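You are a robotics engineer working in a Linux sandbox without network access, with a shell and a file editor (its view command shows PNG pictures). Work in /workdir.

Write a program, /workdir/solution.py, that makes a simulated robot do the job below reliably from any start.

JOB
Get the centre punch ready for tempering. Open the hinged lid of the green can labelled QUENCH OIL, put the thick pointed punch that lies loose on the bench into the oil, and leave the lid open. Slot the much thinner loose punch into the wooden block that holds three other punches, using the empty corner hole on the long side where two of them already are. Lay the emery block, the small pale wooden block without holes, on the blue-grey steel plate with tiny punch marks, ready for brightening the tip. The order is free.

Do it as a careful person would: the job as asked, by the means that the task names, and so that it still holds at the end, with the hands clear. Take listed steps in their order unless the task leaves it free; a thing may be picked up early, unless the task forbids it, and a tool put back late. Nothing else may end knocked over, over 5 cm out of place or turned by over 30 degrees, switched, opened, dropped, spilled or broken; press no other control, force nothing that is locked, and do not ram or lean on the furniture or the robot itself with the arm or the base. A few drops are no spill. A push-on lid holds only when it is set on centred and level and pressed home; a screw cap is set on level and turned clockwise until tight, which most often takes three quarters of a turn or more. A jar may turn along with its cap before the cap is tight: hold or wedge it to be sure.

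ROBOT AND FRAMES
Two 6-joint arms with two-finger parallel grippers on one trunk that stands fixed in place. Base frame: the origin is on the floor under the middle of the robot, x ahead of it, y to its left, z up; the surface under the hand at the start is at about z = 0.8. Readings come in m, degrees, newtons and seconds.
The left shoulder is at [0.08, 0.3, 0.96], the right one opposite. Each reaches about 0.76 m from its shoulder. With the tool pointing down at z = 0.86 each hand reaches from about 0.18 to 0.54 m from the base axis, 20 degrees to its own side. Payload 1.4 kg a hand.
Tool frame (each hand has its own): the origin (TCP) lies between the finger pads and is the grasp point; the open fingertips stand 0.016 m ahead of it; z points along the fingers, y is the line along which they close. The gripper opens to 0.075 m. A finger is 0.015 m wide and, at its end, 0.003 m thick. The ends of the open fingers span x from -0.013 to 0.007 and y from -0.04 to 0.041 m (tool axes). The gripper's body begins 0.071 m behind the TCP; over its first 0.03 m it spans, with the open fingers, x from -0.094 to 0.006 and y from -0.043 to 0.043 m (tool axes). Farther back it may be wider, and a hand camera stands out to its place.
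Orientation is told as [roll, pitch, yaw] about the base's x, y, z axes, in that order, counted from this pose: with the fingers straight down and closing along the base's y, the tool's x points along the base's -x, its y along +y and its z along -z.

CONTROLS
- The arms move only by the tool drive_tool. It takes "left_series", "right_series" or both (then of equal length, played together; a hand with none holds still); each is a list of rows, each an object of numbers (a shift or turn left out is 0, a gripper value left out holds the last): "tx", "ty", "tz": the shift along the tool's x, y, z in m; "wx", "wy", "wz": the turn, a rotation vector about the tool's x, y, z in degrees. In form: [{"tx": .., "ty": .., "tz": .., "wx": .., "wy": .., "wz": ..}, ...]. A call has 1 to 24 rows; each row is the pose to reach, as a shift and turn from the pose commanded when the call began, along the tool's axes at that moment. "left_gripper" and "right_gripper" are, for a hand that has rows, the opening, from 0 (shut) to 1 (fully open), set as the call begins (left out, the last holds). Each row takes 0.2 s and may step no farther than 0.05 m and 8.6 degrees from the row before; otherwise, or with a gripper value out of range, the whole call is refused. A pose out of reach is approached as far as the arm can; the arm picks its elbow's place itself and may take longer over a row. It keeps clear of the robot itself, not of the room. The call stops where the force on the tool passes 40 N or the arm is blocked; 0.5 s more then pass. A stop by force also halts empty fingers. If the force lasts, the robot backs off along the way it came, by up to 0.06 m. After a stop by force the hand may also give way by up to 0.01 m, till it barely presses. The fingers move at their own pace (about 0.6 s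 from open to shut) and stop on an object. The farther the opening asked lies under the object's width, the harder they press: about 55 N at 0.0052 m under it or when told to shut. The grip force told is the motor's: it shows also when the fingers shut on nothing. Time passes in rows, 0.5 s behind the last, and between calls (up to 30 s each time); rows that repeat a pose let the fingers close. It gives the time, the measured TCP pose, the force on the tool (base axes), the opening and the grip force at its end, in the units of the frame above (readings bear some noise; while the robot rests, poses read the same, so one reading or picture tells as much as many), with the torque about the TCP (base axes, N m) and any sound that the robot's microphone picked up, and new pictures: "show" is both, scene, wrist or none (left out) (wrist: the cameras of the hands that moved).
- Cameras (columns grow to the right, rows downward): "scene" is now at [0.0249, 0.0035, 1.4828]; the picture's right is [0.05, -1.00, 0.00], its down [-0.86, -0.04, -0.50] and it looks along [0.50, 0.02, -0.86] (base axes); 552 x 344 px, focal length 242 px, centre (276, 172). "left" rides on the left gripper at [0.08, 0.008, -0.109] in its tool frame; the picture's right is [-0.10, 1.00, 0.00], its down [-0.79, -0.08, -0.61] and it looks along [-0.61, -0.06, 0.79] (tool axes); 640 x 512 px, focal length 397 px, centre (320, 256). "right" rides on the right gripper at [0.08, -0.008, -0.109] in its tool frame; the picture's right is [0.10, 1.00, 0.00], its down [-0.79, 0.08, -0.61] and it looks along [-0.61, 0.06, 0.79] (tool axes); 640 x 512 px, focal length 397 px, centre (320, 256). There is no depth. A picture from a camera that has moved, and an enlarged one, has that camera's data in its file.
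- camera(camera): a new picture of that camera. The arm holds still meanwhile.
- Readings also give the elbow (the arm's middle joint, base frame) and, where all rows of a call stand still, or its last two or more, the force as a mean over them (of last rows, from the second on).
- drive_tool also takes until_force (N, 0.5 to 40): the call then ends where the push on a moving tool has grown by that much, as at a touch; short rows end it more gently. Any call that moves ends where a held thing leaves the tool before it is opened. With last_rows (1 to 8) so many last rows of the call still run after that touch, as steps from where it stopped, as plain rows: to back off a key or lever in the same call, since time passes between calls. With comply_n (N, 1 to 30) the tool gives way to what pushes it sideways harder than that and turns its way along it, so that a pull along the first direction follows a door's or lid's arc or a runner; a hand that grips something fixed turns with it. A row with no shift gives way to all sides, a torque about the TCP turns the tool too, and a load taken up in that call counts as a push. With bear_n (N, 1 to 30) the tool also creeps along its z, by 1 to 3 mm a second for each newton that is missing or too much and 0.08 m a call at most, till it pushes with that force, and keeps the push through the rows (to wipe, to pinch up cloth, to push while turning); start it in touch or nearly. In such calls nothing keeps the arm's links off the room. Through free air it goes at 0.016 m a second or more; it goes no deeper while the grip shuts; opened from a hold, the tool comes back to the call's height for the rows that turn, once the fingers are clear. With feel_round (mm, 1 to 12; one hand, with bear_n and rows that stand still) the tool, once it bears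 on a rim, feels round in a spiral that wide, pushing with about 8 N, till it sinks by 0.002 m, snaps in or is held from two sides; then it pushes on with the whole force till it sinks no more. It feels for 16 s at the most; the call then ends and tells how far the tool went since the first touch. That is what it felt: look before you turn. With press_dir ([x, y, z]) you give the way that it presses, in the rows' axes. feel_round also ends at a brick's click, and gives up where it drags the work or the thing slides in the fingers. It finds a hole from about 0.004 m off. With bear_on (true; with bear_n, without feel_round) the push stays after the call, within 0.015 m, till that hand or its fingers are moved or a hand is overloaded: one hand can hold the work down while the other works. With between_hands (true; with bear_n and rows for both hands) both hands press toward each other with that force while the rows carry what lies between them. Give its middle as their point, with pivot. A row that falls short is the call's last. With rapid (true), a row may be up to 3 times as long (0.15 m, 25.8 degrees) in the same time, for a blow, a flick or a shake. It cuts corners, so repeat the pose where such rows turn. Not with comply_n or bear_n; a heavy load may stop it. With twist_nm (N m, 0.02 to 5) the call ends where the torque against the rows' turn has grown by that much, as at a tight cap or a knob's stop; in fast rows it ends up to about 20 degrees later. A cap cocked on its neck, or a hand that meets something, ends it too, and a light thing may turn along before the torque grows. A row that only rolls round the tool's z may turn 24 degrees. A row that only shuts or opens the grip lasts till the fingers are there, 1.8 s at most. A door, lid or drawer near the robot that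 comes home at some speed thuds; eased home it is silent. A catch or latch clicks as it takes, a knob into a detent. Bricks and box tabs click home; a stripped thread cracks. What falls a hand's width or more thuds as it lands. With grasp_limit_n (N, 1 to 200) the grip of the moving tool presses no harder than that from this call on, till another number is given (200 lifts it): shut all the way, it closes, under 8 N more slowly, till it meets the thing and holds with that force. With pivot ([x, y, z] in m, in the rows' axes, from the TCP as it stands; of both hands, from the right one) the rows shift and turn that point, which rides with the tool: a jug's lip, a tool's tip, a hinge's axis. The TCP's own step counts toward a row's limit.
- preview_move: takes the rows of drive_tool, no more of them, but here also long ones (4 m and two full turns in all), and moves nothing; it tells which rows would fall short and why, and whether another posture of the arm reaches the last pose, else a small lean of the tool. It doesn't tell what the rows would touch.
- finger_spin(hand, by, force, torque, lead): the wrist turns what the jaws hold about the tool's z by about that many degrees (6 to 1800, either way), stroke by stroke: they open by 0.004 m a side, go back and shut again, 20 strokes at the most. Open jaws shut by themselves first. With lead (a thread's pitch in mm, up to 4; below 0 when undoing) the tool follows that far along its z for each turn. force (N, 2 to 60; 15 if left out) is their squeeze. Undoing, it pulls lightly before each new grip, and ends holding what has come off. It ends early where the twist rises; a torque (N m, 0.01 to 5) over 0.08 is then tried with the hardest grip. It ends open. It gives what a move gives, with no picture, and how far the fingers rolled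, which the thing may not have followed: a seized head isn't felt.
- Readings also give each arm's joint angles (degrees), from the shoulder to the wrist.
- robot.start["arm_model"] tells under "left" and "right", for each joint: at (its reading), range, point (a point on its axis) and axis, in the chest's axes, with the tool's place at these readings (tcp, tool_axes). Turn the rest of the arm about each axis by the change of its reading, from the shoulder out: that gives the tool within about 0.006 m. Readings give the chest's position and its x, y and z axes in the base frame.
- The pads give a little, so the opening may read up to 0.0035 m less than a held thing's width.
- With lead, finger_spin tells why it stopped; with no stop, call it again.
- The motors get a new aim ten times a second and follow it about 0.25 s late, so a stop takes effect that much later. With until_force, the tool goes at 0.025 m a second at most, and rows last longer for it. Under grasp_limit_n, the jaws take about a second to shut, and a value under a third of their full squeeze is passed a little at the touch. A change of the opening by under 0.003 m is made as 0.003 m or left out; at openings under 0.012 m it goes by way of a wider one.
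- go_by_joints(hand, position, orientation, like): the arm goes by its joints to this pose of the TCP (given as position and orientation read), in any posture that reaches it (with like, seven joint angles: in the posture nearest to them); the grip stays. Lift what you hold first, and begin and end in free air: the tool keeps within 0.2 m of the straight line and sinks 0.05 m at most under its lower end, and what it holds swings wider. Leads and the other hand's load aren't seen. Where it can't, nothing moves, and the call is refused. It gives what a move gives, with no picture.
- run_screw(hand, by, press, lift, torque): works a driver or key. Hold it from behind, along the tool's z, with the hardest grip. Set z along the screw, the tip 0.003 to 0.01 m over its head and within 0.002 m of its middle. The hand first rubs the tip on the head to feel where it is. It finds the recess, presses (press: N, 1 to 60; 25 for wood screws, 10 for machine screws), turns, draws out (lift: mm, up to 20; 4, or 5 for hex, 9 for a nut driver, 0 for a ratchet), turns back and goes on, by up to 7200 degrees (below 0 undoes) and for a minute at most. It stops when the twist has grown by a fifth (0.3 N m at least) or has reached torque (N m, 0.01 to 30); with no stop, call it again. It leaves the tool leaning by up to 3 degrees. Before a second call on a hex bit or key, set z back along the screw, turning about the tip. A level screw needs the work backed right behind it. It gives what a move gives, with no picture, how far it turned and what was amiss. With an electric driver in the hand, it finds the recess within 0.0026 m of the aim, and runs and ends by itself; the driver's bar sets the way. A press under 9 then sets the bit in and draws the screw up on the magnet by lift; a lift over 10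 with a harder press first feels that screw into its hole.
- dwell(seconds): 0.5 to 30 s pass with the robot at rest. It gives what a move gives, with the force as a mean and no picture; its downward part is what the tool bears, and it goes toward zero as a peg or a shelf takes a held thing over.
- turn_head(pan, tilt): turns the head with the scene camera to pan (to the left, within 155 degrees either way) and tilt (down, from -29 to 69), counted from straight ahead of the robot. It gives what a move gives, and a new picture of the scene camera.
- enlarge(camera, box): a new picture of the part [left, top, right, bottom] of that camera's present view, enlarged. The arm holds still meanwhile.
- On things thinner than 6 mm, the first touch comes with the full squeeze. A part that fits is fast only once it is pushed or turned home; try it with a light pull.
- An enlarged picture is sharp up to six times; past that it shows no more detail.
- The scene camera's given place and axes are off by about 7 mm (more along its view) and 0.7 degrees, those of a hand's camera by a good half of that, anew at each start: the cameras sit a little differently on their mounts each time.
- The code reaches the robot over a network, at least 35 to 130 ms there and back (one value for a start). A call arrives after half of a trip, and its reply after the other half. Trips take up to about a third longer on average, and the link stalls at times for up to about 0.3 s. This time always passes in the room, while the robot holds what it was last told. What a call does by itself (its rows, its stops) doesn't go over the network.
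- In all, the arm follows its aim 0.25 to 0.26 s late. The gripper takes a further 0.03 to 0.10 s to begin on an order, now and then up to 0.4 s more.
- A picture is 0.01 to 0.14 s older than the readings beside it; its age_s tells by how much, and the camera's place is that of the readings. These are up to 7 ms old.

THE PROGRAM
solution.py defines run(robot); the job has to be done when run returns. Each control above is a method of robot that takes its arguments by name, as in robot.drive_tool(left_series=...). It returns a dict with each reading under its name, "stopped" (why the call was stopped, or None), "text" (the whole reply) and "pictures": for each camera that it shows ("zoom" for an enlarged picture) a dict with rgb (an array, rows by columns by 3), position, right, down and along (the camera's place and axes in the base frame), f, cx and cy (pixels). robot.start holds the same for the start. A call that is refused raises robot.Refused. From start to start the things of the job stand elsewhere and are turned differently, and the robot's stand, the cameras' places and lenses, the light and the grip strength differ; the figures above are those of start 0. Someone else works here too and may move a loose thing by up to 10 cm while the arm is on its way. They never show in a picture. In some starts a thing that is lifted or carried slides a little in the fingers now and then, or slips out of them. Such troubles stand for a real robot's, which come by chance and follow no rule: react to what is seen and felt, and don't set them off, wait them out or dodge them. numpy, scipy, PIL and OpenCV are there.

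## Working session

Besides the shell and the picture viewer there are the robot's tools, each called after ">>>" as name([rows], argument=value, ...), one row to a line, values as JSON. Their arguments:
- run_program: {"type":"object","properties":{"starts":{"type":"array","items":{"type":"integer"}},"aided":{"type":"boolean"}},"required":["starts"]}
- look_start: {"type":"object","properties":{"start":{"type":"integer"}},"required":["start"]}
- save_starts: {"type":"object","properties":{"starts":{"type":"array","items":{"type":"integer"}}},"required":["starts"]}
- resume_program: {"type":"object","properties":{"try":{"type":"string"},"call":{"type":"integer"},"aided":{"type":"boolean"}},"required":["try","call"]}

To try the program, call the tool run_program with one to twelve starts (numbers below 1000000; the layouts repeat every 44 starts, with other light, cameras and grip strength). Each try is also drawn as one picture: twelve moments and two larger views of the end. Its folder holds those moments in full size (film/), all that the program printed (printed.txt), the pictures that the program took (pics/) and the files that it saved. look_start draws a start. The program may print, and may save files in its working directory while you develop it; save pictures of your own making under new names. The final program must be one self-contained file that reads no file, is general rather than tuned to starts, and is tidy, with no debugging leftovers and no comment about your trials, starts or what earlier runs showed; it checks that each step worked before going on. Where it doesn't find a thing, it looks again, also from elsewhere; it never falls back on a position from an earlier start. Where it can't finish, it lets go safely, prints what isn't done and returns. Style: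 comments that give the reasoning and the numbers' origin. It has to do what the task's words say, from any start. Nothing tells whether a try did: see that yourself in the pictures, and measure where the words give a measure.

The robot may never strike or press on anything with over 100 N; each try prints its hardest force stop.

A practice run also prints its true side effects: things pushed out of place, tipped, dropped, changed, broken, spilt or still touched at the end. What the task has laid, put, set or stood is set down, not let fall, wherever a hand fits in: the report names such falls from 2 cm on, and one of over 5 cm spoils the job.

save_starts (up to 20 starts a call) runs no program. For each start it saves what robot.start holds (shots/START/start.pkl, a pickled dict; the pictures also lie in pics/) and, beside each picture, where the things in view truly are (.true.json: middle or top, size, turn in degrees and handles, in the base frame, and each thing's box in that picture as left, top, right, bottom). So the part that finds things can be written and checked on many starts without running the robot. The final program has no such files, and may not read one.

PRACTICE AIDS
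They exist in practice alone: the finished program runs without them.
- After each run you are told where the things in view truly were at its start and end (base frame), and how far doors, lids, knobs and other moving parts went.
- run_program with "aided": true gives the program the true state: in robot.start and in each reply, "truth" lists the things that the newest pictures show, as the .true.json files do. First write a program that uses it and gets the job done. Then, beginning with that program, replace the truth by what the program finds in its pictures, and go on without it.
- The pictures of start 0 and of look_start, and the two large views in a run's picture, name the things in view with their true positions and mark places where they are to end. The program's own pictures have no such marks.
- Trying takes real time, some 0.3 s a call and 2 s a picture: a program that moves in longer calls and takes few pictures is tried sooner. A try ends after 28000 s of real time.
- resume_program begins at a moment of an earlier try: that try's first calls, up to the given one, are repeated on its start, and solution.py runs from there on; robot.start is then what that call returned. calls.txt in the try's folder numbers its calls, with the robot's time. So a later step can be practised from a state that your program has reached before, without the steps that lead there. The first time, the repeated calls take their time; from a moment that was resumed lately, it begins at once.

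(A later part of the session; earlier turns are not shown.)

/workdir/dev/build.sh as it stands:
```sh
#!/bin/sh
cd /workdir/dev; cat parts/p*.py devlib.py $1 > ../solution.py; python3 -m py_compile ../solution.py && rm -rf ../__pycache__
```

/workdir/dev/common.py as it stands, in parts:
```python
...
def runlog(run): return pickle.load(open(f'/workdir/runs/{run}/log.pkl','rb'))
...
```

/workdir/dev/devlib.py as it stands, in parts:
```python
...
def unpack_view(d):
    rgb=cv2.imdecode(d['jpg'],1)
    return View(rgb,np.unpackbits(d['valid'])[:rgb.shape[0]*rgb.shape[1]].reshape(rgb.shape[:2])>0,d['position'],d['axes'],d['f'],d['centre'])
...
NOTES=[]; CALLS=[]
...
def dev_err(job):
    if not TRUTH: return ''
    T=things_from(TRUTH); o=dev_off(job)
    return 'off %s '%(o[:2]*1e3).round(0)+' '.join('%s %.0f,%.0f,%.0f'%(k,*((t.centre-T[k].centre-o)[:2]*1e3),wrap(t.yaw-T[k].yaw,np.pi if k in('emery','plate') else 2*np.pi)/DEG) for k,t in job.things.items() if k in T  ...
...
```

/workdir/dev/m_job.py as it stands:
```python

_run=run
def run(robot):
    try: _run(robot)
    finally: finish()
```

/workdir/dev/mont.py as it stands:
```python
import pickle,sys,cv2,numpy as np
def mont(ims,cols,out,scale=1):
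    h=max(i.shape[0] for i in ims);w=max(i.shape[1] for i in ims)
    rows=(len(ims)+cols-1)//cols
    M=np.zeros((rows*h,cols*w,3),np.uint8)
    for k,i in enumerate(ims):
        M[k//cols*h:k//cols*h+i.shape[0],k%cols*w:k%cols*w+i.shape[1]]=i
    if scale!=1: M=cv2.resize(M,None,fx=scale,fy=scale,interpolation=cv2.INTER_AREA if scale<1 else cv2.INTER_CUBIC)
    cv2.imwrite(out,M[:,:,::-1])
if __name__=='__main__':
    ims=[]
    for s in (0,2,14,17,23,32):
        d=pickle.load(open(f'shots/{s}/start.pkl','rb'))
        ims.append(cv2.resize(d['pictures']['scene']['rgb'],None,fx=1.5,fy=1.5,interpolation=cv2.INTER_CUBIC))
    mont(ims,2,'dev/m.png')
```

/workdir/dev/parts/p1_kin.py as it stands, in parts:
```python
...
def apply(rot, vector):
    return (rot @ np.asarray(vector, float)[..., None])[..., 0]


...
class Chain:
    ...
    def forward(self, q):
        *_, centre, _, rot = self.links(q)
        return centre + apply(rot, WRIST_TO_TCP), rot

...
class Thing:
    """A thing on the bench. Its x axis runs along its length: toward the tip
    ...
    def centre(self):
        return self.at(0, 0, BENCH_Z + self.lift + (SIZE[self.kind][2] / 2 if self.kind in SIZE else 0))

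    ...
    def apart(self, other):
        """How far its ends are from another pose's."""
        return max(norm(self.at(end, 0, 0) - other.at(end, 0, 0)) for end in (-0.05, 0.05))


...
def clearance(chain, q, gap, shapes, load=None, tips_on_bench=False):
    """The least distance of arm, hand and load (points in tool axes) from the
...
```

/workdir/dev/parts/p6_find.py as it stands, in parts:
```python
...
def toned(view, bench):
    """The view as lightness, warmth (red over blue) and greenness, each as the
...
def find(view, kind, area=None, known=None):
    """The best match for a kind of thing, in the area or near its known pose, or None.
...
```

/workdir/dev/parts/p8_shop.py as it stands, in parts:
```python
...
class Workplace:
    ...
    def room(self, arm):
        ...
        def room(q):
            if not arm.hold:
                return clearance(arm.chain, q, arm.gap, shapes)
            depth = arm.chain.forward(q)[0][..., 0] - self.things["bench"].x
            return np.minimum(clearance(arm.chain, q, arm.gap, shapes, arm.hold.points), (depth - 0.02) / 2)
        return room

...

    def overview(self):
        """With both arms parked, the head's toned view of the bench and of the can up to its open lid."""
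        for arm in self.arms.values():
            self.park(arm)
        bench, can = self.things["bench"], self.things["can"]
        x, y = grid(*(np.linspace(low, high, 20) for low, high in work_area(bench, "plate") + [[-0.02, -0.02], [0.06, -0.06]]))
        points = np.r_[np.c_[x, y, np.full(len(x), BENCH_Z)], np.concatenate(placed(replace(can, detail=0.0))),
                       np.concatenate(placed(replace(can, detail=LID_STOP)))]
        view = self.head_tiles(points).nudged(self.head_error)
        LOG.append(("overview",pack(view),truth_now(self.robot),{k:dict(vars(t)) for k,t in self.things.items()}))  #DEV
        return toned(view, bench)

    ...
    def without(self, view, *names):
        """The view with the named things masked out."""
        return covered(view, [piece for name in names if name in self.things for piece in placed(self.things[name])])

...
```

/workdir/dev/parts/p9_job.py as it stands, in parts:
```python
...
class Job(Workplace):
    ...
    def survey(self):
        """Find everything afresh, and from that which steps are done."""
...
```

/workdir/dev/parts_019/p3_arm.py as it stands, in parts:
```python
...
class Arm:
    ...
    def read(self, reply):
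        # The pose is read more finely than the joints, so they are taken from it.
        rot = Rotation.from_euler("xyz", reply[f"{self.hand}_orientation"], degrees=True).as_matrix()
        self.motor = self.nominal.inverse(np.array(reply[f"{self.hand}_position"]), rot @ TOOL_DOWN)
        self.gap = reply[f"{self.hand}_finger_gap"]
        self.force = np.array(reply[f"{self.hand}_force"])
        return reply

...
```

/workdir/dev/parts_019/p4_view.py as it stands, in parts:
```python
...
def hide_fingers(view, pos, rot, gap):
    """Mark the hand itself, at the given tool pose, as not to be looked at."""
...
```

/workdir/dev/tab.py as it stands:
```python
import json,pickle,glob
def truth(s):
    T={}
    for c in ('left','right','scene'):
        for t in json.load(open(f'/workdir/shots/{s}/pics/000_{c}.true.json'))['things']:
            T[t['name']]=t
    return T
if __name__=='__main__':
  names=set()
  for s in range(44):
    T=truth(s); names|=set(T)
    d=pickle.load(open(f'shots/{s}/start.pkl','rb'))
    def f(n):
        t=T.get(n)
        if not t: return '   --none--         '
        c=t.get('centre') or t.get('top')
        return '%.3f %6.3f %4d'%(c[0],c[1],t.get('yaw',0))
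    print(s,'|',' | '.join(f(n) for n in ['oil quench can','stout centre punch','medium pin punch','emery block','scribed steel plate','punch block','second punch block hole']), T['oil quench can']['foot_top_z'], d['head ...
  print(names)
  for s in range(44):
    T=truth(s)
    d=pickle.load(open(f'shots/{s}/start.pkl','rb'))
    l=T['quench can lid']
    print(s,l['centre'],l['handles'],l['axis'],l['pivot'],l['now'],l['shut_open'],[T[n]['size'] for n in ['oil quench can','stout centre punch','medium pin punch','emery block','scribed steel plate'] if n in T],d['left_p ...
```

```bash
cd /workdir/dev; python3 - <<'E'
P='parts/p8_shop.py'
s=open(P).read()
old='''            depth = arm.chain.forward(q)[0][..., 0] - self.things["bench"].x
            return np.minimum(clearance(arm.chain, q, arm.gap, shapes, arm.hold.points), (depth - 0.02) / 2)
'''
new='''            pos, rot = arm.chain.forward(q)
            depth = (pos + apply(rot, arm.hold.centre))[..., 0] - self.things["bench"].x
            return np.minimum(clearance(arm.chain, q, arm.gap, shapes, arm.hold.points), depth - 0.02)
'''
assert old in s; open(P,'w').write(s.replace(old,new))
E
cat > t42.py <<'E'
# replay of the head surveys and near looks of logged runs with the present code
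from common import *
import sys
class J(Job):
    def __init__(s): s.released=set(); s.doubted={}; s.done=set()
    def hand_views(s,spots): s.needed+=1; return iter(())
    def overview(s): return s.view
for run in sys.argv[1:]:
    j=J(); out=[]
    for e in runlog(run):
        if e[0]=='overview':
            W={k:Thing(**t) for k,t in e[3].items()}
            for k,t in W.items():
                if t.kind=='laid': W[k]=replace(t,kind='emery',lift=0.012)
            j.released={k for k in ('thin',) if k in W and W[k].kind=='slotted'}|({'thick'} if 'thick' not in W and 'thin' in W else set())
            j.things=W; raw=unpack_view(e[1]); j.head=raw; j.view=toned(raw,W['bench']); j.needed=0
            TRUTH.update(e[2]); t0=time.time(); j.survey(); out.append('%s h%d %.0fs %s'%(''.join(s[:4]+' ' for s in sorted(j.done)),j.needed,time.time()-t0,dev_err(j).split(' rack')[1]))
        if e[0]=='near':
            W={k:Thing(**t) for k,t in e[4].items() if t['kind']!='laid'}; k=e[5]
            v=toned(hide_fingers(unpack_view(e[2]),*e[6],e[7]),W['bench']); j.things=W
            seen=find(j.without(v,*[n for n in ("can","rack","thick","thin") if n!=k]),k,W[k].centre[:2,None]+[-.1,.1],W[k])
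            out.append('   near %s %s'%(NOTES[-1],seen and round(seen.apart(W[k])*1e3,1)))
    print(run); print('\n'.join(out))
E
python3 t42.py 019_start9 019_start10 019_start6 2>&1 | cut -c1-150
```

```text
019_start9
 h5 3s  -0,-0,0 emery 1,0,-0 plate 1,0,0 thick 0,0,-0 thin 1,-3,0
   near 0 find emery | 0.892 1 1.38 | 0.892 1 1.38 4 1.4
emer  h5 3s  -0,-0,0 emery 0,1,0 plate 0,0,0 thick -0,0,-0 thin 2,-4,0
   near 0 find thin | 0.71 1 2.42 | 0.71 1 2.42 4 2.4
emer thin  h5 3s  -0,-0,0 emery 0,1,-0 plate 0,0,-0 thick -0,0,-0 thin -0,1,-13
emer thin  h5 3s  -0,-0,0 emery 0,0,-0 plate 1,-1,0 thick -0,0,-0 thin -0,1,-13
emer lid thin  h5 3s  -0,-0,0 emery 0,1,-0 plate -0,0,-0 thick -0,0,-0 thin -0,1,-13
emer lid thin  h5 3s  -0,-0,0 emery 1,1,-0 plate 1,-1,-0 thick 0,0,-0 thin -0,1,-13
emer lid thin  h5 3s  -0,-0,0 emery 1,1,-0 plate 1,-3,0 thick -0,0,-0 thin -0,1,-13
   near 0 find thick | 0.77 0.919 1.82 | 0.767 0.919 0.504 5 1.8
emer lid thic thin  h4 3s  -0,-0,0 emery 0,0,-0 plate -0,0,-0 thin -0,1,-13
emer lid thic thin  h4 3s  -0,-0,0 emery 1,1,-0 plate 1,0,-0 thin -0,1,-13
emer lid thic thin  h4 3s  -0,-0,0 emery 1,1,-0 plate 1,-2,-0 thin -0,1,-13
019_start10
 h5 3s  3,1,-2 emery -15,-2,-2 plate -6,-6,-2 thick -7,1,-3 thin 1,4,-2
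   near 0 find emery | 0.886 1 1.63 | 0.886 1 1.63 4 1.6
 h5 3s  3,1,-2 emery -15,-2,-2 plate -6,-6,-2 thick -7,1,-2 thin 2,4,-2
   near 0 find emery | 0.878 1 2.82 | 0.878 1 2.82 4 2.8
emer  h5 3s  3,1,-2 emery -6,-6,-2 plate -6,-6,-2 thick -7,1,-2 thin 3,4,-2
   near 0 find thin | 0.906 1 0.743 | 0.906 1 0.743 5 0.7
emer thin  h5 3s  3,1,-2 emery -6,-6,-2 plate -6,-6,-1 thick -7,1,-2 thin 3,-1,12
emer lid thin  h5 3s  3,1,-2 emery -5,-6,-2 plate -6,-7,-1 thick -7,1,-2 thin 4,-1,12
   near 0 find thick | 0.595 1 0.914 | 0.595 1 0.914 3 0.9
emer lid thin  h5 3s  3,1,-2 emery -6,-6,-2 plate -5,-7,-1 thick -7,1,-3 thin 3,-1,12
   near 0 find thick | 0.529 0.946 3.57 | 0.529 0.946 3.57 1 3.6
emer lid thin  h5 3s  3,1,-2 emery -6,-6,-1 plate -5,-7,-1 thick -8,0,-2 thin 4,-1,12
   near 0 find thick | 0.697 0.862 6.23 | 0.697 0.862 6.23 5 6.2
emer lid thic thin  h4 3s  3,1,-2 emery -7,-7,-2 plate -5,-7,-1 thin 3,-1,12
019_start6
 h5 3s  1,-0,-1 emery -5,1,-1 plate -2,-3,-0 thick -2,1,0 thin 0,4,-1
 h5 3s  1,-0,-1 emery -5,-1,-2 plate -2,-3,-0 thick -2,1,0 thin -0,4,-1
   near 0 find emery | 0.885 1 2.48 | 0.885 1 2.48 4 2.5
 h5 3s  1,-0,-1 emery -5,-0,-2 plate -2,-3,-0 thick -2,1,0 thin 1,5,-1
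   near 0 find emery | 0.881 1 1.68 | 0.881 1 1.68 4 1.7
emer  h5 3s  1,-0,-1 emery -2,-3,-1 plate -2,-3,-0 thick -2,1,0 thin 0,4,-1
   near 0 find thin | 0.63 1 180 | 0.6 1 0.922 5 0.9
emer thin  h5 2s  1,-0,-1 emery -3,-3,-1 plate -2,-3,-1 thick -2,1,0 thin 3,-2,-12
emer lid thin  h5 2s  1,-0,-1 emery -3,-3,-1 plate -2,-3,-1 thick -2,1,0 thin 3,-1,-12
   near 0 find thick | 0.737 0.802 1.29 | 0.737 0.802 1.29 4 1.3
emer lid thic thin  h4 3s  1,-0,-1 emery -2,-3,-2 plate -2,-3,-2 thin 3,-1,-12
```

```bash
cd /workdir/dev; ./build.sh m_job.py
```

```text
(no output)
```

>>> run_program(starts=[2,12,13,14,15,17,19,20,21,22,23,31], aided=true)

```text
start 2: the program ran to its end; ended at 440 s after 274 calls; force stops 0; side effects: none; picture: runs/020_start2/film.png
truly, at the start (base frame, m): quench can lid middle [0.744, 0.078, 0.986], turned to -0.0 degrees (shut 0.0, open 105.0); stout centre punch middle [0.432, -0.076, 0.811], turned 56.0 degrees; oil quench can middle [0.745, 0.08, 0.89], turned -41.0 degrees; medium pin punch middle [0.511, 0.076, 0.807], turned -73.0 degrees; second punch block hole top [0.538, 0.239, 0.812], turned -90.0 degrees; emery block middle [0.45, -0.209, 0.811], turned -158.0 degrees; scribed steel plate middle [0.666, -0.15, 0.806], turned 10.0 degrees; medium flat-nosed punch middle [0.58, 0.239, 0.877], turned -7.0 degrees; punch block middle [0.58, 0.26, 0.83], turned -90.0 degrees; long flat-nosed punch middle [0.622, 0.281, 0.887], turned -17.0 degrees; short flat-nosed punch middle [0.622, 0.239, 0.872], turned -18.0 degrees; punch drawer middle [0.57, 0.439, 0.692], slid to 0.0 (shut 0.0, open 0.33); abrasives drawer middle [0.57, -0.13, 0.692], slid to 0.0 (shut 0.0, open 0.33); wire brush middle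 [0.817, 0.359, 0.814], turned -86.0 degrees; forge gas knob middle [0.837, -0.338, 0.835], turned to 0.0 degrees (shut 0.0, open 160.0)
truly, at the end (base frame, m): quench can lid middle [0.796, 0.138, 1.042], turned to 105.0 degrees (shut 0.0, open 105.0); stout centre punch middle [0.747, 0.08, 0.866], turned -142.0 degrees; oil quench can middle [0.745, 0.08, 0.89], turned -41.0 degrees; second punch block hole top [0.538, 0.239, 0.812], turned -90.0 degrees; emery block middle [0.667, -0.15, 0.823], turned -170.0 degrees; scribed steel plate middle [0.666, -0.15, 0.806], turned 10.0 degrees; vice screw bar middle [0.315, 0.825, 0.846], turned to 0.0 degrees (shut 0.0, open 200.0); vice jaw middle [0.39, 0.825, 0.87], slid to 0.0 (shut 0.0, open 0.08)
truly, parts that move: quench can lid turns from 0 (shut) to 105 (open) degrees: -0 at the start, -0 to 105 on the way, 105 at the end; punch drawer slides from 0 (shut) to 330 (open) mm: 0 at the start, 0 to 0 on the way, 0 at the end; abrasives drawer slides from 0 (shut) to 330 (open) mm: 0 at the start, 0 to 0 on the way, 0 at the end; forge gas knob turns from 0 (shut) to 160 (open) degrees: 0 at the start, 0 to 0 on the way, 0 at the end; vice screw bar turns from 0 (shut) to 200 (open) degrees: 0 at the start, 0 to 0 on the way, 0 at the end; vice jaw slides from 0 (shut) to 80 (open) mm: 0 at the start, 0 to 0 on the way, 0 at the end; spark button slides from 0 (shut) to 6 (open) mm: -0 at the start, -0 to -0 on the way, -0 at the end; forge door turns from 0 (shut) to 110 (open) degrees: 0 at the start, 0 to 0 on the way, 0 at the end
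Looking again: the right arm was stopped on its way: stopped in row 8 (right hand): the held thing left the tool; the commanded pose is now the measured one
The job is done.

start 12: the program ran to its end; ended at 379 s after 196 calls; force stops 0; side effects: none; picture: runs/020_start12/film.png
truly, at the start (base frame, m): quench can lid middle [0.636, -0.034, 0.986], turned to -0.0 degrees (shut 0.0, open 105.0); stout centre punch middle [0.483, -0.07, 0.811], turned 117.0 degrees; oil quench can middle [0.634, -0.033, 0.89], turned 56.0 degrees; medium pin punch middle [0.42, 0.188, 0.807], turned -104.0 degrees; second punch block hole top [0.538, 0.189, 0.812], turned -90.0 degrees; emery block middle [0.427, -0.213, 0.811], turned 40.0 degrees; scribed steel plate middle [0.669, -0.228, 0.806], turned 4.0 degrees; punch block middle [0.58, 0.21, 0.83], turned -90.0 degrees; medium flat-nosed punch middle [0.58, 0.189, 0.877], turned -7.0 degrees; long flat-nosed punch middle [0.622, 0.231, 0.887], turned -17.0 degrees; short flat-nosed punch middle [0.622, 0.189, 0.872], turned -18.0 degrees; punch drawer middle [0.57, 0.389, 0.692], slid to 0.0 (shut 0.0, open 0.33); abrasives drawer middle [0.57, -0.18, 0.692], slid to 0.0 (shut 0.0, open 0.33); wire brush middle [0.817, 0.309, 0.814], turned -86.0 degrees; beeswax tin middle [0.75, 0.55, 0.811], turned -90.0 degrees
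truly, at the end (base frame, m): quench can lid middle [0.57, 0.01, 1.042], turned to 105.0 degrees (shut 0.0, open 105.0); oil quench can middle [0.634, -0.033, 0.89], turned 56.0 degrees; medium pin punch middle [0.536, 0.187, 0.872], turned 50.0 degrees; second punch block hole top [0.538, 0.189, 0.812], turned -90.0 degrees; emery block middle [0.668, -0.227, 0.823], turned 3.0 degrees; scribed steel plate middle [0.669, -0.228, 0.806], turned 4.0 degrees; vice screw bar middle [0.315, 0.775, 0.846], turned to 0.0 degrees (shut 0.0, open 200.0); vice jaw middle [0.39, 0.775, 0.87], slid to 0.0 (shut 0.0, open 0.08)
truly, parts that move: quench can lid turns from 0 (shut) to 105 (open) degrees: -0 at the start, -0 to 105 on the way, 105 at the end; punch drawer slides from 0 (shut) to 330 (open) mm: 0 at the start, 0 to 0 on the way, 0 at the end; abrasives drawer slides from 0 (shut) to 330 (open) mm: 0 at the start, 0 to 0 on the way, 0 at the end; vice screw bar turns from 0 (shut) to 200 (open) degrees: 0 at the start, 0 to 0 on the way, 0 at the end; vice jaw slides from 0 (shut) to 80 (open) mm: 0 at the start, 0 to 0 on the way, 0 at the end; bench grinder switch turns from -7 (shut) to 7 (open) degrees: -7 at the start, -7 to -7 on the way, -7 at the end; forge gas knob turns from 0 (shut) to 160 (open) degrees: 0 at the start, 0 to 0 on the way, 0 at the end; spark button slides from 0 (shut) to 6 (open) mm: -0 at the start, -0 to -0 on the way, -0 at the end
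The job is done.

start 13: the program ran to its end; ended at 387 s after 213 calls; force stops 0; side effects: none; picture: runs/020_start13/film.png
truly, at the start (base frame, m): quench can lid middle [0.67, -0.007, 0.986], turned to -0.0 degrees (shut 0.0, open 105.0); stout centre punch middle [0.362, -0.062, 0.811], turned 125.0 degrees; oil quench can middle [0.671, -0.005, 0.89], turned -34.0 degrees; medium pin punch middle [0.379, 0.074, 0.807], turned 107.0 degrees; second punch block hole top [0.488, 0.189, 0.812], turned -90.0 degrees; emery block middle [0.399, -0.282, 0.811], turned -70.0 degrees; scribed steel plate middle [0.703, -0.172, 0.806], turned 99.0 degrees; punch block middle [0.53, 0.21, 0.83], turned -90.0 degrees; medium flat-nosed punch middle [0.53, 0.189, 0.877], turned -7.0 degrees; long flat-nosed punch middle [0.572, 0.231, 0.887], turned -17.0 degrees; short flat-nosed punch middle [0.572, 0.189, 0.872], turned -18.0 degrees; punch drawer middle [0.52, 0.389, 0.692], slid to 0.0 (shut 0.0, open 0.33); abrasives drawer middle [0.52, -0.18, 0.692], slid to 0.0 (shut 0.0, open 0.33); wire brush middle [0.767, 0.309, 0.814], turned -86.0 degrees; beeswax tin middle [0.7, 0.55, 0.811], turned -90.0 degrees; felt wax pad middle [0.63, 0.64, 0.813]
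truly, at the end (base frame, m): quench can lid middle [0.714, 0.059, 1.042], turned to 105.0 degrees (shut 0.0, open 105.0); stout centre punch middle [0.681, 0.014, 0.862], turned -113.0 degrees; oil quench can middle [0.671, -0.005, 0.89], turned -34.0 degrees; medium pin punch middle [0.489, 0.189, 0.872], turned 115.0 degrees; second punch block hole top [0.488, 0.189, 0.812], turned -90.0 degrees; emery block middle [0.702, -0.171, 0.823], turned 39.0 degrees; scribed steel plate middle [0.703, -0.172, 0.806], turned 99.0 degrees; vice screw bar middle [0.265, 0.775, 0.846], turned to 0.0 degrees (shut 0.0, open 200.0); vice jaw middle [0.34, 0.775, 0.87], slid to 0.0 (shut 0.0, open 0.08)
truly, parts that move: quench can lid turns from 0 (shut) to 105 (open) degrees: -0 at the start, -0 to 105 on the way, 105 at the end; punch drawer slides from 0 (shut) to 330 (open) mm: 0 at the start, 0 to 0 on the way, 0 at the end; abrasives drawer slides from 0 (shut) to 330 (open) mm: 0 at the start, 0 to 0 on the way, 0 at the end; vice screw bar turns from 0 (shut) to 200 (open) degrees: 0 at the start, 0 to 0 on the way, 0 at the end; vice jaw slides from 0 (shut) to 80 (open) mm: 0 at the start, 0 to 0 on the way, 0 at the end; bench grinder switch turns from -7 (shut) to 7 (open) degrees: -7 at the start, -7 to -7 on the way, -7 at the end; forge gas knob turns from 0 (shut) to 160 (open) degrees: 0 at the start, 0 to 0 on the way, 0 at the end; forge door turns from 0 (shut) to 110 (open) degrees: 0 at the start, 0 to 0 on the way, 0 at the end
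The job is done.

start 14: the program ran to its end; ended at 479 s after 274 calls; force stops 0; side effects: none; picture: runs/020_start14/film.png
truly, at the start (base frame, m): quench can lid middle [0.57, 0.273, 0.986], turned to -0.0 degrees (shut 0.0, open 105.0); stout centre punch middle [0.417, 0.25, 0.811], turned -79.0 degrees; oil quench can middle [0.568, 0.272, 0.89], turned 111.0 degrees; medium pin punch middle [0.347, 0.488, 0.807], turned -89.0 degrees; second punch block hole top [0.488, 0.539, 0.812], turned -90.0 degrees; emery block middle [0.611, 0.072, 0.811], turned 88.0 degrees; scribed steel plate middle [0.73, 0.179, 0.806], turned 116.0 degrees; abrasives drawer middle [0.52, 0.17, 0.692], slid to 0.0 (shut 0.0, open 0.33); medium flat-nosed punch middle [0.53, 0.539, 0.877], turned -7.0 degrees; punch block middle [0.53, 0.56, 0.83], turned -90.0 degrees; rusty steel plate middle [0.76, -0.285, 0.805], turned -2.0 degrees; spark button middle [0.785, -0.1, 0.833], slid to -0.0 (shut 0.0, open 0.006)
truly, at the end (base frame, m): quench can lid middle [0.496, 0.244, 1.042], turned to 105.0 degrees (shut 0.0, open 105.0); stout centre punch middle [0.588, 0.265, 0.862], turned 144.0 degrees; oil quench can middle [0.568, 0.272, 0.89], turned 111.0 degrees; medium pin punch middle [0.49, 0.539, 0.872], turned 89.0 degrees; second punch block hole top [0.488, 0.539, 0.812], turned -90.0 degrees; emery block middle [0.724, 0.178, 0.823], turned 6.0 degrees; scribed steel plate middle [0.73, 0.179, 0.806], turned 116.0 degrees; medium flat-nosed punch middle [0.53, 0.539, 0.877], turned -37.0 degrees; punch block middle [0.53, 0.56, 0.83], turned -90.0 degrees; long flat-nosed punch middle [0.572, 0.581, 0.887], turned -36.0 degrees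; short flat-nosed punch middle [0.572, 0.539, 0.872], turned -29.0 degrees
truly, parts that move: quench can lid turns from 0 (shut) to 105 (open) degrees: -0 at the start, -0 to 105 on the way, 105 at the end; abrasives drawer slides from 0 (shut) to 330 (open) mm: 0 at the start, 0 to 0 on the way, 0 at the end; spark button slides from 0 (shut) to 6 (open) mm: -0 at the start, -0 to -0 on the way, -0 at the end; punch drawer slides from 0 (shut) to 330 (open) mm: 0 at the start, 0 to 0 on the way, 0 at the end; forge gas knob turns from 0 (shut) to 160 (open) degrees: 0 at the start, 0 to 0 on the way, 0 at the end; forge door turns from 0 (shut) to 110 (open) degrees: 0 at the start, 0 to 0 on the way, 0 at the end
Looking again: the emery block lies otherwise than planned
Looking again: the left arm was stopped on its way: stopped in row 5 (left hand): the held thing left the tool; the commanded pose is now the measured one
The job is done.

start 15: the program ran to its end; ended at 410 s after 223 calls; force stops 0; side effects: none; picture: runs/020_start15/film.png
truly, at the start (base frame, m): quench can lid middle [0.547, 0.018, 0.986], turned to -0.0 degrees (shut 0.0, open 105.0); stout centre punch middle [0.503, -0.176, 0.811], turned 112.0 degrees; oil quench can middle [0.547, 0.02, 0.89], turned 1.0 degrees; medium pin punch middle [0.428, 0.163, 0.807], turned -77.0 degrees; second punch block hole top [0.538, 0.189, 0.812], turned -90.0 degrees; emery block middle [0.408, -0.23, 0.811], turned -111.0 degrees; scribed steel plate middle [0.656, -0.167, 0.806], turned 171.0 degrees; punch block middle [0.58, 0.21, 0.83], turned -90.0 degrees; medium flat-nosed punch middle [0.58, 0.189, 0.877], turned -7.0 degrees; long flat-nosed punch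 middle [0.622, 0.231, 0.887], turned -17.0 degrees; short flat-nosed punch middle [0.622, 0.189, 0.872], turned -18.0 degrees; punch drawer middle [0.57, 0.389, 0.692], slid to 0.0 (shut 0.0, open 0.33); abrasives drawer middle [0.57, -0.18, 0.692], slid to 0.0 (shut 0.0, open 0.33); wire brush middle [0.817, 0.309, 0.814], turned -86.0 degrees; beeswax tin middle [0.75, 0.55, 0.811], turned -90.0 degrees
truly, at the end (base frame, m): quench can lid middle [0.546, 0.097, 1.042], turned to 105.0 degrees (shut 0.0, open 105.0); oil quench can middle [0.547, 0.02, 0.89], turned 1.0 degrees; medium pin punch middle [0.536, 0.187, 0.872], turned 91.0 degrees; second punch block hole top [0.538, 0.189, 0.812], turned -90.0 degrees; emery block middle [0.654, -0.166, 0.823], turned 170.0 degrees; scribed steel plate middle [0.656, -0.167, 0.806], turned 171.0 degrees; vice screw bar middle [0.315, 0.775, 0.846], turned to 0.0 degrees (shut 0.0, open 200.0); vice jaw middle [0.39, 0.775, 0.87], slid to 0.0 (shut 0.0, open 0.08)
truly, parts that move: quench can lid turns from 0 (shut) to 105 (open) degrees: -0 at the start, -0 to 105 on the way, 105 at the end; punch drawer slides from 0 (shut) to 330 (open) mm: 0 at the start, 0 to 0 on the way, 0 at the end; abrasives drawer slides from 0 (shut) to 330 (open) mm: 0 at the start, 0 to 0 on the way, 0 at the end; vice screw bar turns from 0 (shut) to 200 (open) degrees: 0 at the start, 0 to 0 on the way, 0 at the end; vice jaw slides from 0 (shut) to 80 (open) mm: 0 at the start, 0 to 0 on the way, 0 at the end; forge gas knob turns from 0 (shut) to 160 (open) degrees: 0 at the start, 0 to 0 on the way, 0 at the end; spark button slides from 0 (shut) to 6 (open) mm: -0 at the start, -0 to -0 on the way, -0 at the end; forge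 door turns from 0 (shut) to 110 (open) degrees: 0 at the start, 0 to 0 on the way, 0 at the end
The job is done.

start 17: the program ran to its end; ended at 391 s after 223 calls; force stops 0; side effects: none; picture: runs/020_start17/film.png
truly, at the start (base frame, m): quench can lid middle [0.45, 0.208, 0.986], turned to -0.0 degrees (shut 0.0, open 105.0); stout centre punch middle [0.316, 0.065, 0.811], turned 46.0 degrees; oil quench can middle [0.448, 0.209, 0.89], turned 74.0 degrees; medium pin punch middle [0.324, 0.416, 0.807], turned -144.0 degrees; emery block middle [0.424, -0.117, 0.811], turned 30.0 degrees; scribed steel plate middle [0.653, 0.128, 0.806], turned 42.0 degrees; punch block middle [0.48, 0.41, 0.83], turned -90.0 degrees; rusty steel plate middle [0.71, -0.435, 0.805], turned -2.0 degrees; forge gas knob middle [0.737, -0.188, 0.835], turned to 0.0 degrees (shut 0.0, open 160.0); abrasives drawer middle [0.47, 0.02, 0.692], slid to 0.0 (shut 0.0, open 0.33); punch drawer middle [0.47, 0.589, 0.692], slid to 0.0 (shut 0.0, open 0.33); forge door middle [0.808, -0.245, 0.982], turned to 0.0 degrees (shut 0.0, open 110.0)
truly, at the end (base frame, m): quench can lid middle [0.374, 0.23, 1.042], turned to 105.0 degrees (shut 0.0, open 105.0); stout centre punch middle [0.464, 0.227, 0.863], turned -131.0 degrees; oil quench can middle [0.448, 0.209, 0.89], turned 74.0 degrees; medium pin punch middle [0.428, 0.387, 0.871], turned 177.0 degrees; second punch block hole top [0.438, 0.389, 0.812], turned -90.0 degrees; emery block middle [0.655, 0.129, 0.823], turned 21.0 degrees; scribed steel plate middle [0.653, 0.128, 0.806], turned 42.0 degrees; medium flat-nosed punch middle [0.48, 0.389, 0.877], turned -36.0 degrees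; long flat-nosed punch middle [0.522, 0.431, 0.887], turned -23.0 degrees; punch block middle [0.48, 0.41, 0.83], turned -90.0 degrees; vice jaw middle [0.29, 0.975, 0.87], slid to 0.0 (shut 0.0, open 0.08); short flat-nosed punch middle [0.522, 0.389, 0.872], turned -19.0 degrees
truly, parts that move: quench can lid turns from 0 (shut) to 105 (open) degrees: -0 at the start, -0 to 105 on the way, 105 at the end; forge gas knob turns from 0 (shut) to 160 (open) degrees: 0 at the start, 0 to 0 on the way, 0 at the end; abrasives drawer slides from 0 (shut) to 330 (open) mm: 0 at the start, 0 to 0 on the way, 0 at the end; punch drawer slides from 0 (shut) to 330 (open) mm: 0 at the start, 0 to 0 on the way, 0 at the end; forge door turns from 0 (shut) to 110 (open) degrees: 0 at the start, 0 to 0 on the way, 0 at the end; vice jaw slides from 0 (shut) to 80 (open) mm: 0 at the start, 0 to 0 on the way, 0 at the end; vice screw bar turns from 0 (shut) to 200 (open) degrees: 0 at the start, 0 to 0 on the way, 0 at the end; spark button slides from 0 (shut) to 6 (open) mm: -0 at the start, -0 to -0 on the way, -0 at the end
The job is done.

start 19: the program ran to its end; ended at 375 s after 207 calls; force stops 0; side effects: none; picture: runs/020_start19/film.png
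truly, at the start (base frame, m): quench can lid middle [0.514, 0.038, 0.986], turned to -0.0 degrees (shut 0.0, open 105.0); stout centre punch middle [0.381, -0.09, 0.811], turned 28.0 degrees; oil quench can middle [0.515, 0.04, 0.89], turned -25.0 degrees; medium pin punch middle [0.371, 0.249, 0.807], turned 64.0 degrees; second punch block hole top [0.488, 0.239, 0.812], turned -90.0 degrees; emery block middle [0.438, -0.218, 0.811], turned 108.0 degrees; scribed steel plate middle [0.643, -0.171, 0.806], turned 89.0 degrees; medium flat-nosed punch middle [0.53, 0.239, 0.877], turned -7.0 degrees; punch block middle [0.53, 0.26, 0.83], turned -90.0 degrees; long flat-nosed punch middle [0.572, 0.281, 0.887], turned -17.0 degrees; short flat-nosed punch middle [0.572, 0.239, 0.872], turned -18.0 degrees; punch drawer middle [0.52, 0.439, 0.692], slid to 0.0 (shut 0.0, open 0.33); abrasives drawer middle [0.52, -0.13, 0.692], slid to 0.0 (shut 0.0, open 0.33); wire brush middle [0.767, 0.359, 0.814], turned -86.0 degrees; forge gas knob middle [0.787, -0.338, 0.835], turned to 0.0 degrees (shut 0.0, open 160.0); beeswax tin middle [0.7, 0.6, 0.811], turned -90.0 degrees
truly, at the end (base frame, m): quench can lid middle [0.548, 0.11, 1.042], turned to 105.0 degrees (shut 0.0, open 105.0); stout centre punch middle [0.535, 0.046, 0.862], turned -153.0 degrees; oil quench can middle [0.515, 0.04, 0.89], turned -25.0 degrees; medium pin punch middle [0.487, 0.239, 0.872], turned 91.0 degrees; second punch block hole top [0.488, 0.239, 0.812], turned -90.0 degrees; emery block middle [0.641, -0.168, 0.823], turned -121.0 degrees; scribed steel plate middle [0.643, -0.171, 0.806], turned 89.0 degrees; vice screw bar middle [0.265, 0.825, 0.846], turned to 0.0 degrees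 (shut 0.0, open 200.0); vice jaw middle [0.34, 0.825, 0.87], slid to 0.0 (shut 0.0, open 0.08)
truly, parts that move: quench can lid turns from 0 (shut) to 105 (open) degrees: -0 at the start, -0 to 105 on the way, 105 at the end; punch drawer slides from 0 (shut) to 330 (open) mm: 0 at the start, 0 to 0 on the way, 0 at the end; abrasives drawer slides from 0 (shut) to 330 (open) mm: 0 at the start, 0 to 0 on the way, 0 at the end; forge gas knob turns from 0 (shut) to 160 (open) degrees: 0 at the start, 0 to 0 on the way, 0 at the end; vice screw bar turns from 0 (shut) to 200 (open) degrees: 0 at the start, 0 to 0 on the way, 0 at the end; vice jaw slides from 0 (shut) to 80 (open) mm: 0 at the start, 0 to 0 on the way, 0 at the end; bench grinder switch turns from -7 (shut) to 7 (open) degrees: -7 at the start, -7 to -7 on the way, -7 at the end; bench grinder wheels turns from 0 (shut) to 180 (open) degrees: 0 at the start, 0 to 0 on the way, 0 at the end
The job is done.

start 20: the program ran to its end; ended at 380 s after 211 calls; force stops 0; side effects: none; picture: runs/020_start20/film.png
truly, at the start (base frame, m): quench can lid middle [0.519, 0.036, 0.986], turned to -0.0 degrees (shut 0.0, open 105.0); stout centre punch middle [0.378, -0.143, 0.811], turned 70.0 degrees; oil quench can middle [0.517, 0.035, 0.89], turned 131.0 degrees; medium pin punch middle [0.378, 0.246, 0.807], turned -98.0 degrees; second punch block hole top [0.438, 0.189, 0.812], turned -90.0 degrees; emery block middle [0.438, -0.298, 0.811], turned -69.0 degrees; scribed steel plate middle [0.582, -0.166, 0.806], turned 156.0 degrees; punch block middle [0.48, 0.21, 0.83], turned -90.0 degrees; medium flat-nosed punch middle [0.48, 0.189, 0.877], turned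 -7.0 degrees; long flat-nosed punch middle [0.522, 0.231, 0.887], turned -17.0 degrees; short flat-nosed punch middle [0.522, 0.189, 0.872], turned -18.0 degrees; punch drawer middle [0.47, 0.389, 0.692], slid to 0.0 (shut 0.0, open 0.33); abrasives drawer middle [0.47, -0.18, 0.692], slid to 0.0 (shut 0.0, open 0.33); wire brush middle [0.717, 0.309, 0.814], turned -86.0 degrees; forge gas knob middle [0.737, -0.388, 0.835], turned to 0.0 degrees (shut 0.0, open 160.0); beeswax tin middle [0.65, 0.55, 0.811], turned -90.0 degrees
truly, at the end (base frame, m): quench can lid middle [0.459, -0.016, 1.042], turned to 105.0 degrees (shut 0.0, open 105.0); stout centre punch middle [0.514, 0.015, 0.862], turned -101.0 degrees; oil quench can middle [0.517, 0.035, 0.89], turned 131.0 degrees; medium pin punch middle [0.429, 0.18, 0.867], turned -135.0 degrees; second punch block hole top [0.438, 0.189, 0.812], turned -90.0 degrees; emery block middle [0.581, -0.166, 0.823], turned -24.0 degrees; scribed steel plate middle [0.582, -0.166, 0.806], turned 156.0 degrees; vice jaw middle [0.29, 0.775, 0.87], slid to 0.0 (shut 0.0, open 0.08); vice screw bar middle [0.215, 0.775, 0.846], turned to 0.0 degrees (shut 0.0, open 200.0)
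truly, parts that move: quench can lid turns from 0 (shut) to 105 (open) degrees: -0 at the start, -0 to 105 on the way, 105 at the end; punch drawer slides from 0 (shut) to 330 (open) mm: 0 at the start, 0 to 0 on the way, 0 at the end; abrasives drawer slides from 0 (shut) to 330 (open) mm: 0 at the start, 0 to 0 on the way, 0 at the end; forge gas knob turns from 0 (shut) to 160 (open) degrees: 0 at the start, 0 to 0 on the way, 0 at the end; forge door turns from 0 (shut) to 110 (open) degrees: 0 at the start, 0 to 0 on the way, 0 at the end; vice jaw slides from 0 (shut) to 80 (open) mm: 0 at the start, 0 to 0 on the way, 0 at the end; spark button slides from 0 (shut) to 6 (open) mm: -0 at the start, -0 to -0 on the way, -0 at the end; vice screw bar turns from 0 (shut) to 200 (open) degrees: 0 at the start, 0 to 0 on the way, 0 at the end
The job is done.

start 21: the program ran to its end; ended at 415 s after 239 calls; force stops 0; side effects: none; picture: runs/020_start21/film.png
truly, at the start (base frame, m): quench can lid middle [0.477, 0.101, 0.986], turned to -0.0 degrees (shut 0.0, open 105.0); stout centre punch middle [0.464, -0.068, 0.811], turned 34.0 degrees; oil quench can middle [0.477, 0.099, 0.89], turned -167.0 degrees; medium pin punch middle [0.343, 0.175, 0.807], turned 59.0 degrees; second punch block hole top [0.438, 0.289, 0.812], turned -90.0 degrees; emery block middle [0.424, -0.246, 0.811], turned -161.0 degrees; scribed steel plate middle [0.626, -0.075, 0.806], turned 168.0 degrees; medium flat-nosed punch middle [0.48, 0.289, 0.877], turned -7.0 degrees; punch block middle [0.48, 0.31, 0.83], turned -90.0 degrees; short flat-nosed punch middle [0.522, 0.289, 0.872], turned -18.0 degrees; long flat-nosed punch middle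 [0.522, 0.331, 0.887], turned -17.0 degrees; punch drawer middle [0.47, 0.489, 0.692], slid to 0.0 (shut 0.0, open 0.33); abrasives drawer middle [0.47, -0.08, 0.692], slid to 0.0 (shut 0.0, open 0.33); wire brush middle [0.717, 0.409, 0.814], turned -86.0 degrees; forge gas knob middle [0.737, -0.288, 0.835], turned to 0.0 degrees (shut 0.0, open 160.0); rusty steel plate middle [0.71, -0.535, 0.805], turned -2.0 degrees
truly, at the end (base frame, m): quench can lid middle [0.495, 0.024, 1.042], turned to 105.0 degrees (shut 0.0, open 105.0); stout centre punch middle [0.474, 0.101, 0.843], turned -145.0 degrees; oil quench can middle [0.477, 0.099, 0.89], turned -167.0 degrees; medium pin punch middle [0.436, 0.293, 0.872], turned -172.0 degrees; second punch block hole top [0.438, 0.289, 0.812], turned -90.0 degrees; emery block middle [0.629, -0.076, 0.823], turned 178.0 degrees; scribed steel plate middle [0.626, -0.075, 0.806], turned 168.0 degrees; vice jaw middle [0.29, 0.875, 0.87], slid to 0.0 (shut 0.0, open 0.08)
truly, parts that move: quench can lid turns from 0 (shut) to 105 (open) degrees: -0 at the start, -0 to 105 on the way, 105 at the end; punch drawer slides from 0 (shut) to 330 (open) mm: 0 at the start, 0 to 0 on the way, 0 at the end; abrasives drawer slides from 0 (shut) to 330 (open) mm: 0 at the start, 0 to 0 on the way, 0 at the end; forge gas knob turns from 0 (shut) to 160 (open) degrees: 0 at the start, 0 to 0 on the way, 0 at the end; forge door turns from 0 (shut) to 110 (open) degrees: 0 at the start, 0 to 0 on the way, 0 at the end; vice jaw slides from 0 (shut) to 80 (open) mm: 0 at the start, 0 to 0 on the way, 0 at the end; bench grinder wheels turns from 0 (shut) to 180 (open) degrees: 0 at the start, 0 to 0 on the way, 0 at the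 end; spark button slides from 0 (shut) to 6 (open) mm: -0 at the start, -0 to -0 on the way, -0 at the end
Looking again: the right arm was stopped on its way: stopped in row 8 (right hand): the held thing left the tool; the commanded pose is now the measured one
The job is done.

start 22: the program ran to its end; ended at 395 s after 207 calls; force stops 0; side effects: none; picture: runs/020_start22/film.png
truly, at the start (base frame, m): quench can lid middle [0.571, 0.076, 0.986], turned to -0.0 degrees (shut 0.0, open 105.0); stout centre punch middle [0.384, -0.187, 0.811], turned 68.0 degrees; oil quench can middle [0.569, 0.077, 0.89], turned 67.0 degrees; medium pin punch middle [0.46, 0.073, 0.807], turned -85.0 degrees; second punch block hole top [0.488, 0.239, 0.812], turned -90.0 degrees; emery block middle [0.512, -0.112, 0.811], turned -168.0 degrees; scribed steel plate middle [0.666, -0.24, 0.806], turned 91.0 degrees; medium flat-nosed punch middle [0.53, 0.239, 0.877], turned -7.0 degrees; punch block middle [0.53, 0.26, 0.83], turned -90.0 degrees; long flat-nosed punch middle [0.572, 0.281, 0.887], turned -17.0 degrees; short flat-nosed punch middle [0.572, 0.239, 0.872], turned -18.0 degrees; punch drawer middle [0.52, 0.439, 0.692], slid to 0.0 (shut 0.0, open 0.33); abrasives drawer middle [0.52, -0.13, 0.692], slid to 0.0 (shut 0.0, open 0.33); wire brush middle [0.767, 0.359, 0.814], turned -86.0 degrees; forge gas knob middle [0.787, -0.338, 0.835], turned to 0.0 degrees (shut 0.0, open 160.0); beeswax tin middle [0.7, 0.6, 0.811], turned -90.0 degrees
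truly, at the end (base frame, m): quench can lid middle [0.498, 0.107, 1.042], turned to 105.0 degrees (shut 0.0, open 105.0); oil quench can middle [0.569, 0.077, 0.89], turned 67.0 degrees; medium pin punch middle [0.49, 0.239, 0.872], turned 40.0 degrees; second punch block hole top [0.488, 0.239, 0.812], turned -90.0 degrees; emery block middle [0.667, -0.239, 0.823], turned -129.0 degrees; scribed steel plate middle [0.666, -0.24, 0.806], turned 91.0 degrees
truly, parts that move: quench can lid turns from 0 (shut) to 105 (open) degrees: -0 at the start, -0 to 105 on the way, 105 at the end; punch drawer slides from 0 (shut) to 330 (open) mm: 0 at the start, 0 to 0 on the way, 0 at the end; abrasives drawer slides from 0 (shut) to 330 (open) mm: 0 at the start, 0 to 0 on the way, 0 at the end; forge gas knob turns from 0 (shut) to 160 (open) degrees: 0 at the start, 0 to 0 on the way, 0 at the end; bench grinder wheels turns from 0 (shut) to 180 (open) degrees: 0 at the start, 0 to 0 on the way, 0 at the end; bench grinder switch turns from -7 (shut) to 7 (open) degrees: -7 at the start, -7 to -7 on the way, -7 at the end; forge door turns from 0 (shut) to 110 (open) degrees: 0 at the start, 0 to 0 on the way, 0 at the end; spark button slides from 0 (shut) to 6 (open) mm: -0 at the start, -0 to -0 on the way, -0 at the end
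Looking again: the emery block is not where it was
The job is done.

start 23: the program ran to its end; ended at 409 s after 240 calls; force stops 0; side effects: none; picture: runs/020_start23/film.png
truly, at the start (base frame, m): quench can lid middle [0.633, 0.168, 0.986], turned to -0.0 degrees (shut 0.0, open 105.0); stout centre punch middle [0.453, -0.006, 0.811], turned -6.0 degrees; oil quench can middle [0.631, 0.169, 0.89], turned 57.0 degrees; medium pin punch middle [0.425, 0.12, 0.807], turned -168.0 degrees; second punch block hole top [0.488, 0.289, 0.812], turned -90.0 degrees; emery block middle [0.469, -0.063, 0.811], turned -2.0 degrees; scribed steel plate middle [0.645, -0.059, 0.806], turned -71.0 degrees; medium flat-nosed punch middle [0.53, 0.289, 0.877], turned -7.0 degrees; punch block middle [0.53, 0.31, 0.83], turned -90.0 degrees; short flat-nosed punch middle [0.572, 0.289, 0.872], turned -18.0 degrees; long flat-nosed punch middle [0.572, 0.331, 0.887], turned -17.0 degrees; punch drawer middle [0.52, 0.489, 0.692], slid to 0.0 (shut 0.0, open 0.33); abrasives drawer middle [0.52, -0.08, 0.692], slid to 0.0 (shut 0.0, open 0.33); wire brush middle [0.767, 0.409, 0.814], turned -86.0 degrees; forge gas knob middle [0.787, -0.288, 0.835], turned to 0.0 degrees (shut 0.0, open 160.0); rusty steel plate middle [0.76, -0.535, 0.805], turned -2.0 degrees
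truly, at the end (base frame, m): quench can lid middle [0.566, 0.211, 1.042], turned to 105.0 degrees (shut 0.0, open 105.0); stout centre punch middle [0.643, 0.185, 0.862], turned 45.0 degrees; oil quench can middle [0.631, 0.169, 0.89], turned 57.0 degrees; medium pin punch middle [0.479, 0.28, 0.867], turned -135.0 degrees; second punch block hole top [0.488, 0.289, 0.812], turned -90.0 degrees; emery block middle [0.646, -0.063, 0.823], turned -62.0 degrees; scribed steel plate middle [0.645, -0.059, 0.806], turned -71.0 degrees; vice screw bar middle [0.265, 0.875, 0.846], turned to 0.0 degrees (shut 0.0, open 200.0); vice jaw middle [0.34, 0.875, 0.87], slid to 0.0 (shut 0.0, open 0.08)
truly, parts that move: quench can lid turns from 0 (shut) to 105 (open) degrees: -0 at the start, -0 to 105 on the way, 105 at the end; punch drawer slides from 0 (shut) to 330 (open) mm: 0 at the start, 0 to 0 on the way, 0 at the end; abrasives drawer slides from 0 (shut) to 330 (open) mm: 0 at the start, 0 to 0 on the way, 0 at the end; forge gas knob turns from 0 (shut) to 160 (open) degrees: 0 at the start, 0 to 0 on the way, 0 at the end; vice screw bar turns from 0 (shut) to 200 (open) degrees: 0 at the start, 0 to 0 on the way, 0 at the end; vice jaw slides from 0 (shut) to 80 (open) mm: 0 at the start, 0 to 0 on the way, 0 at the end; spark button slides from 0 (shut) to 6 (open) mm: -0 at the start, -0 to -0 on the way, -0 at the end; forge door turns from 0 (shut) to 110 (open) degrees: 0 at the start, 0 to 0 on the way, 0 at the end
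Looking again: the left hand was stopped: stopped in row 7 (left hand): the held thing left the tool; the commanded pose is now the measured one
The job is done.

start 31: the program ran to its end; ended at 366 s after 211 calls; force stops 0; side effects: none; picture: runs/020_start31/film.png
truly, at the start (base frame, m): quench can lid middle [0.709, 0.102, 0.986], turned to -0.0 degrees (shut 0.0, open 105.0); stout centre punch middle [0.54, -0.034, 0.811], turned 9.0 degrees; oil quench can middle [0.709, 0.1, 0.89], turned -170.0 degrees; medium pin punch middle [0.483, 0.291, 0.807], turned 81.0 degrees; second punch block hole top [0.538, 0.239, 0.812], turned -90.0 degrees; emery block middle [0.612, -0.285, 0.811], turned 50.0 degrees; scribed steel plate middle [0.745, -0.186, 0.806], turned 98.0 degrees; medium flat-nosed punch middle [0.58, 0.239, 0.877], turned -7.0 degrees; punch block middle [0.58, 0.26, 0.83], turned -90.0 degrees; long flat-nosed punch middle [0.622, 0.281, 0.887], turned -17.0 degrees; short flat-nosed punch middle [0.622, 0.239, 0.872], turned -18.0 degrees; punch drawer middle [0.57, 0.439, 0.692], slid to 0.0 (shut 0.0, open 0.33); abrasives drawer middle [0.57, -0.13, 0.692], slid to 0.0 (shut 0.0, open 0.33); wire brush middle [0.817, 0.359, 0.814], turned -86.0 degrees; forge gas knob middle [0.837, -0.338, 0.835], turned to 0.0 degrees (shut 0.0, open 160.0)
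truly, at the end (base frame, m): quench can lid middle [0.723, 0.024, 1.042], turned to 105.0 degrees (shut 0.0, open 105.0); stout centre punch middle [0.704, 0.101, 0.843], turned 95.0 degrees; oil quench can middle [0.709, 0.1, 0.89], turned -170.0 degrees; medium pin punch middle [0.537, 0.239, 0.872], turned -53.0 degrees; second punch block hole top [0.538, 0.239, 0.812], turned -90.0 degrees; emery block middle [0.744, -0.19, 0.823], turned 7.0 degrees; scribed steel plate middle [0.745, -0.186, 0.806], turned 98.0 degrees; vice screw bar middle [0.315, 0.825, 0.846], turned to 0.0 degrees (shut 0.0, open 200.0); vice jaw middle [0.39, 0.825, 0.87], slid to 0.0 (shut 0.0, open 0.08)
truly, parts that move: quench can lid turns from 0 (shut) to 105 (open) degrees: -0 at the start, -0 to 105 on the way, 105 at the end; punch drawer slides from 0 (shut) to 330 (open) mm: 0 at the start, 0 to 0 on the way, 0 at the end; abrasives drawer slides from 0 (shut) to 330 (open) mm: 0 at the start, 0 to 0 on the way, 0 at the end; forge gas knob turns from 0 (shut) to 160 (open) degrees: 0 at the start, 0 to 0 on the way, 0 at the end; vice screw bar turns from 0 (shut) to 200 (open) degrees: 0 at the start, 0 to 0 on the way, 0 at the end; vice jaw slides from 0 (shut) to 80 (open) mm: 0 at the start, 0 to 0 on the way, 0 at the end; bench grinder switch turns from -7 (shut) to 7 (open) degrees: -7 at the start, -7 to -7 on the way, -7 at the end; forge door turns from 0 (shut) to 110 (open) degrees: 0 at the start, 0 to 0 on the way, 0 at the end
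The job is done.
```

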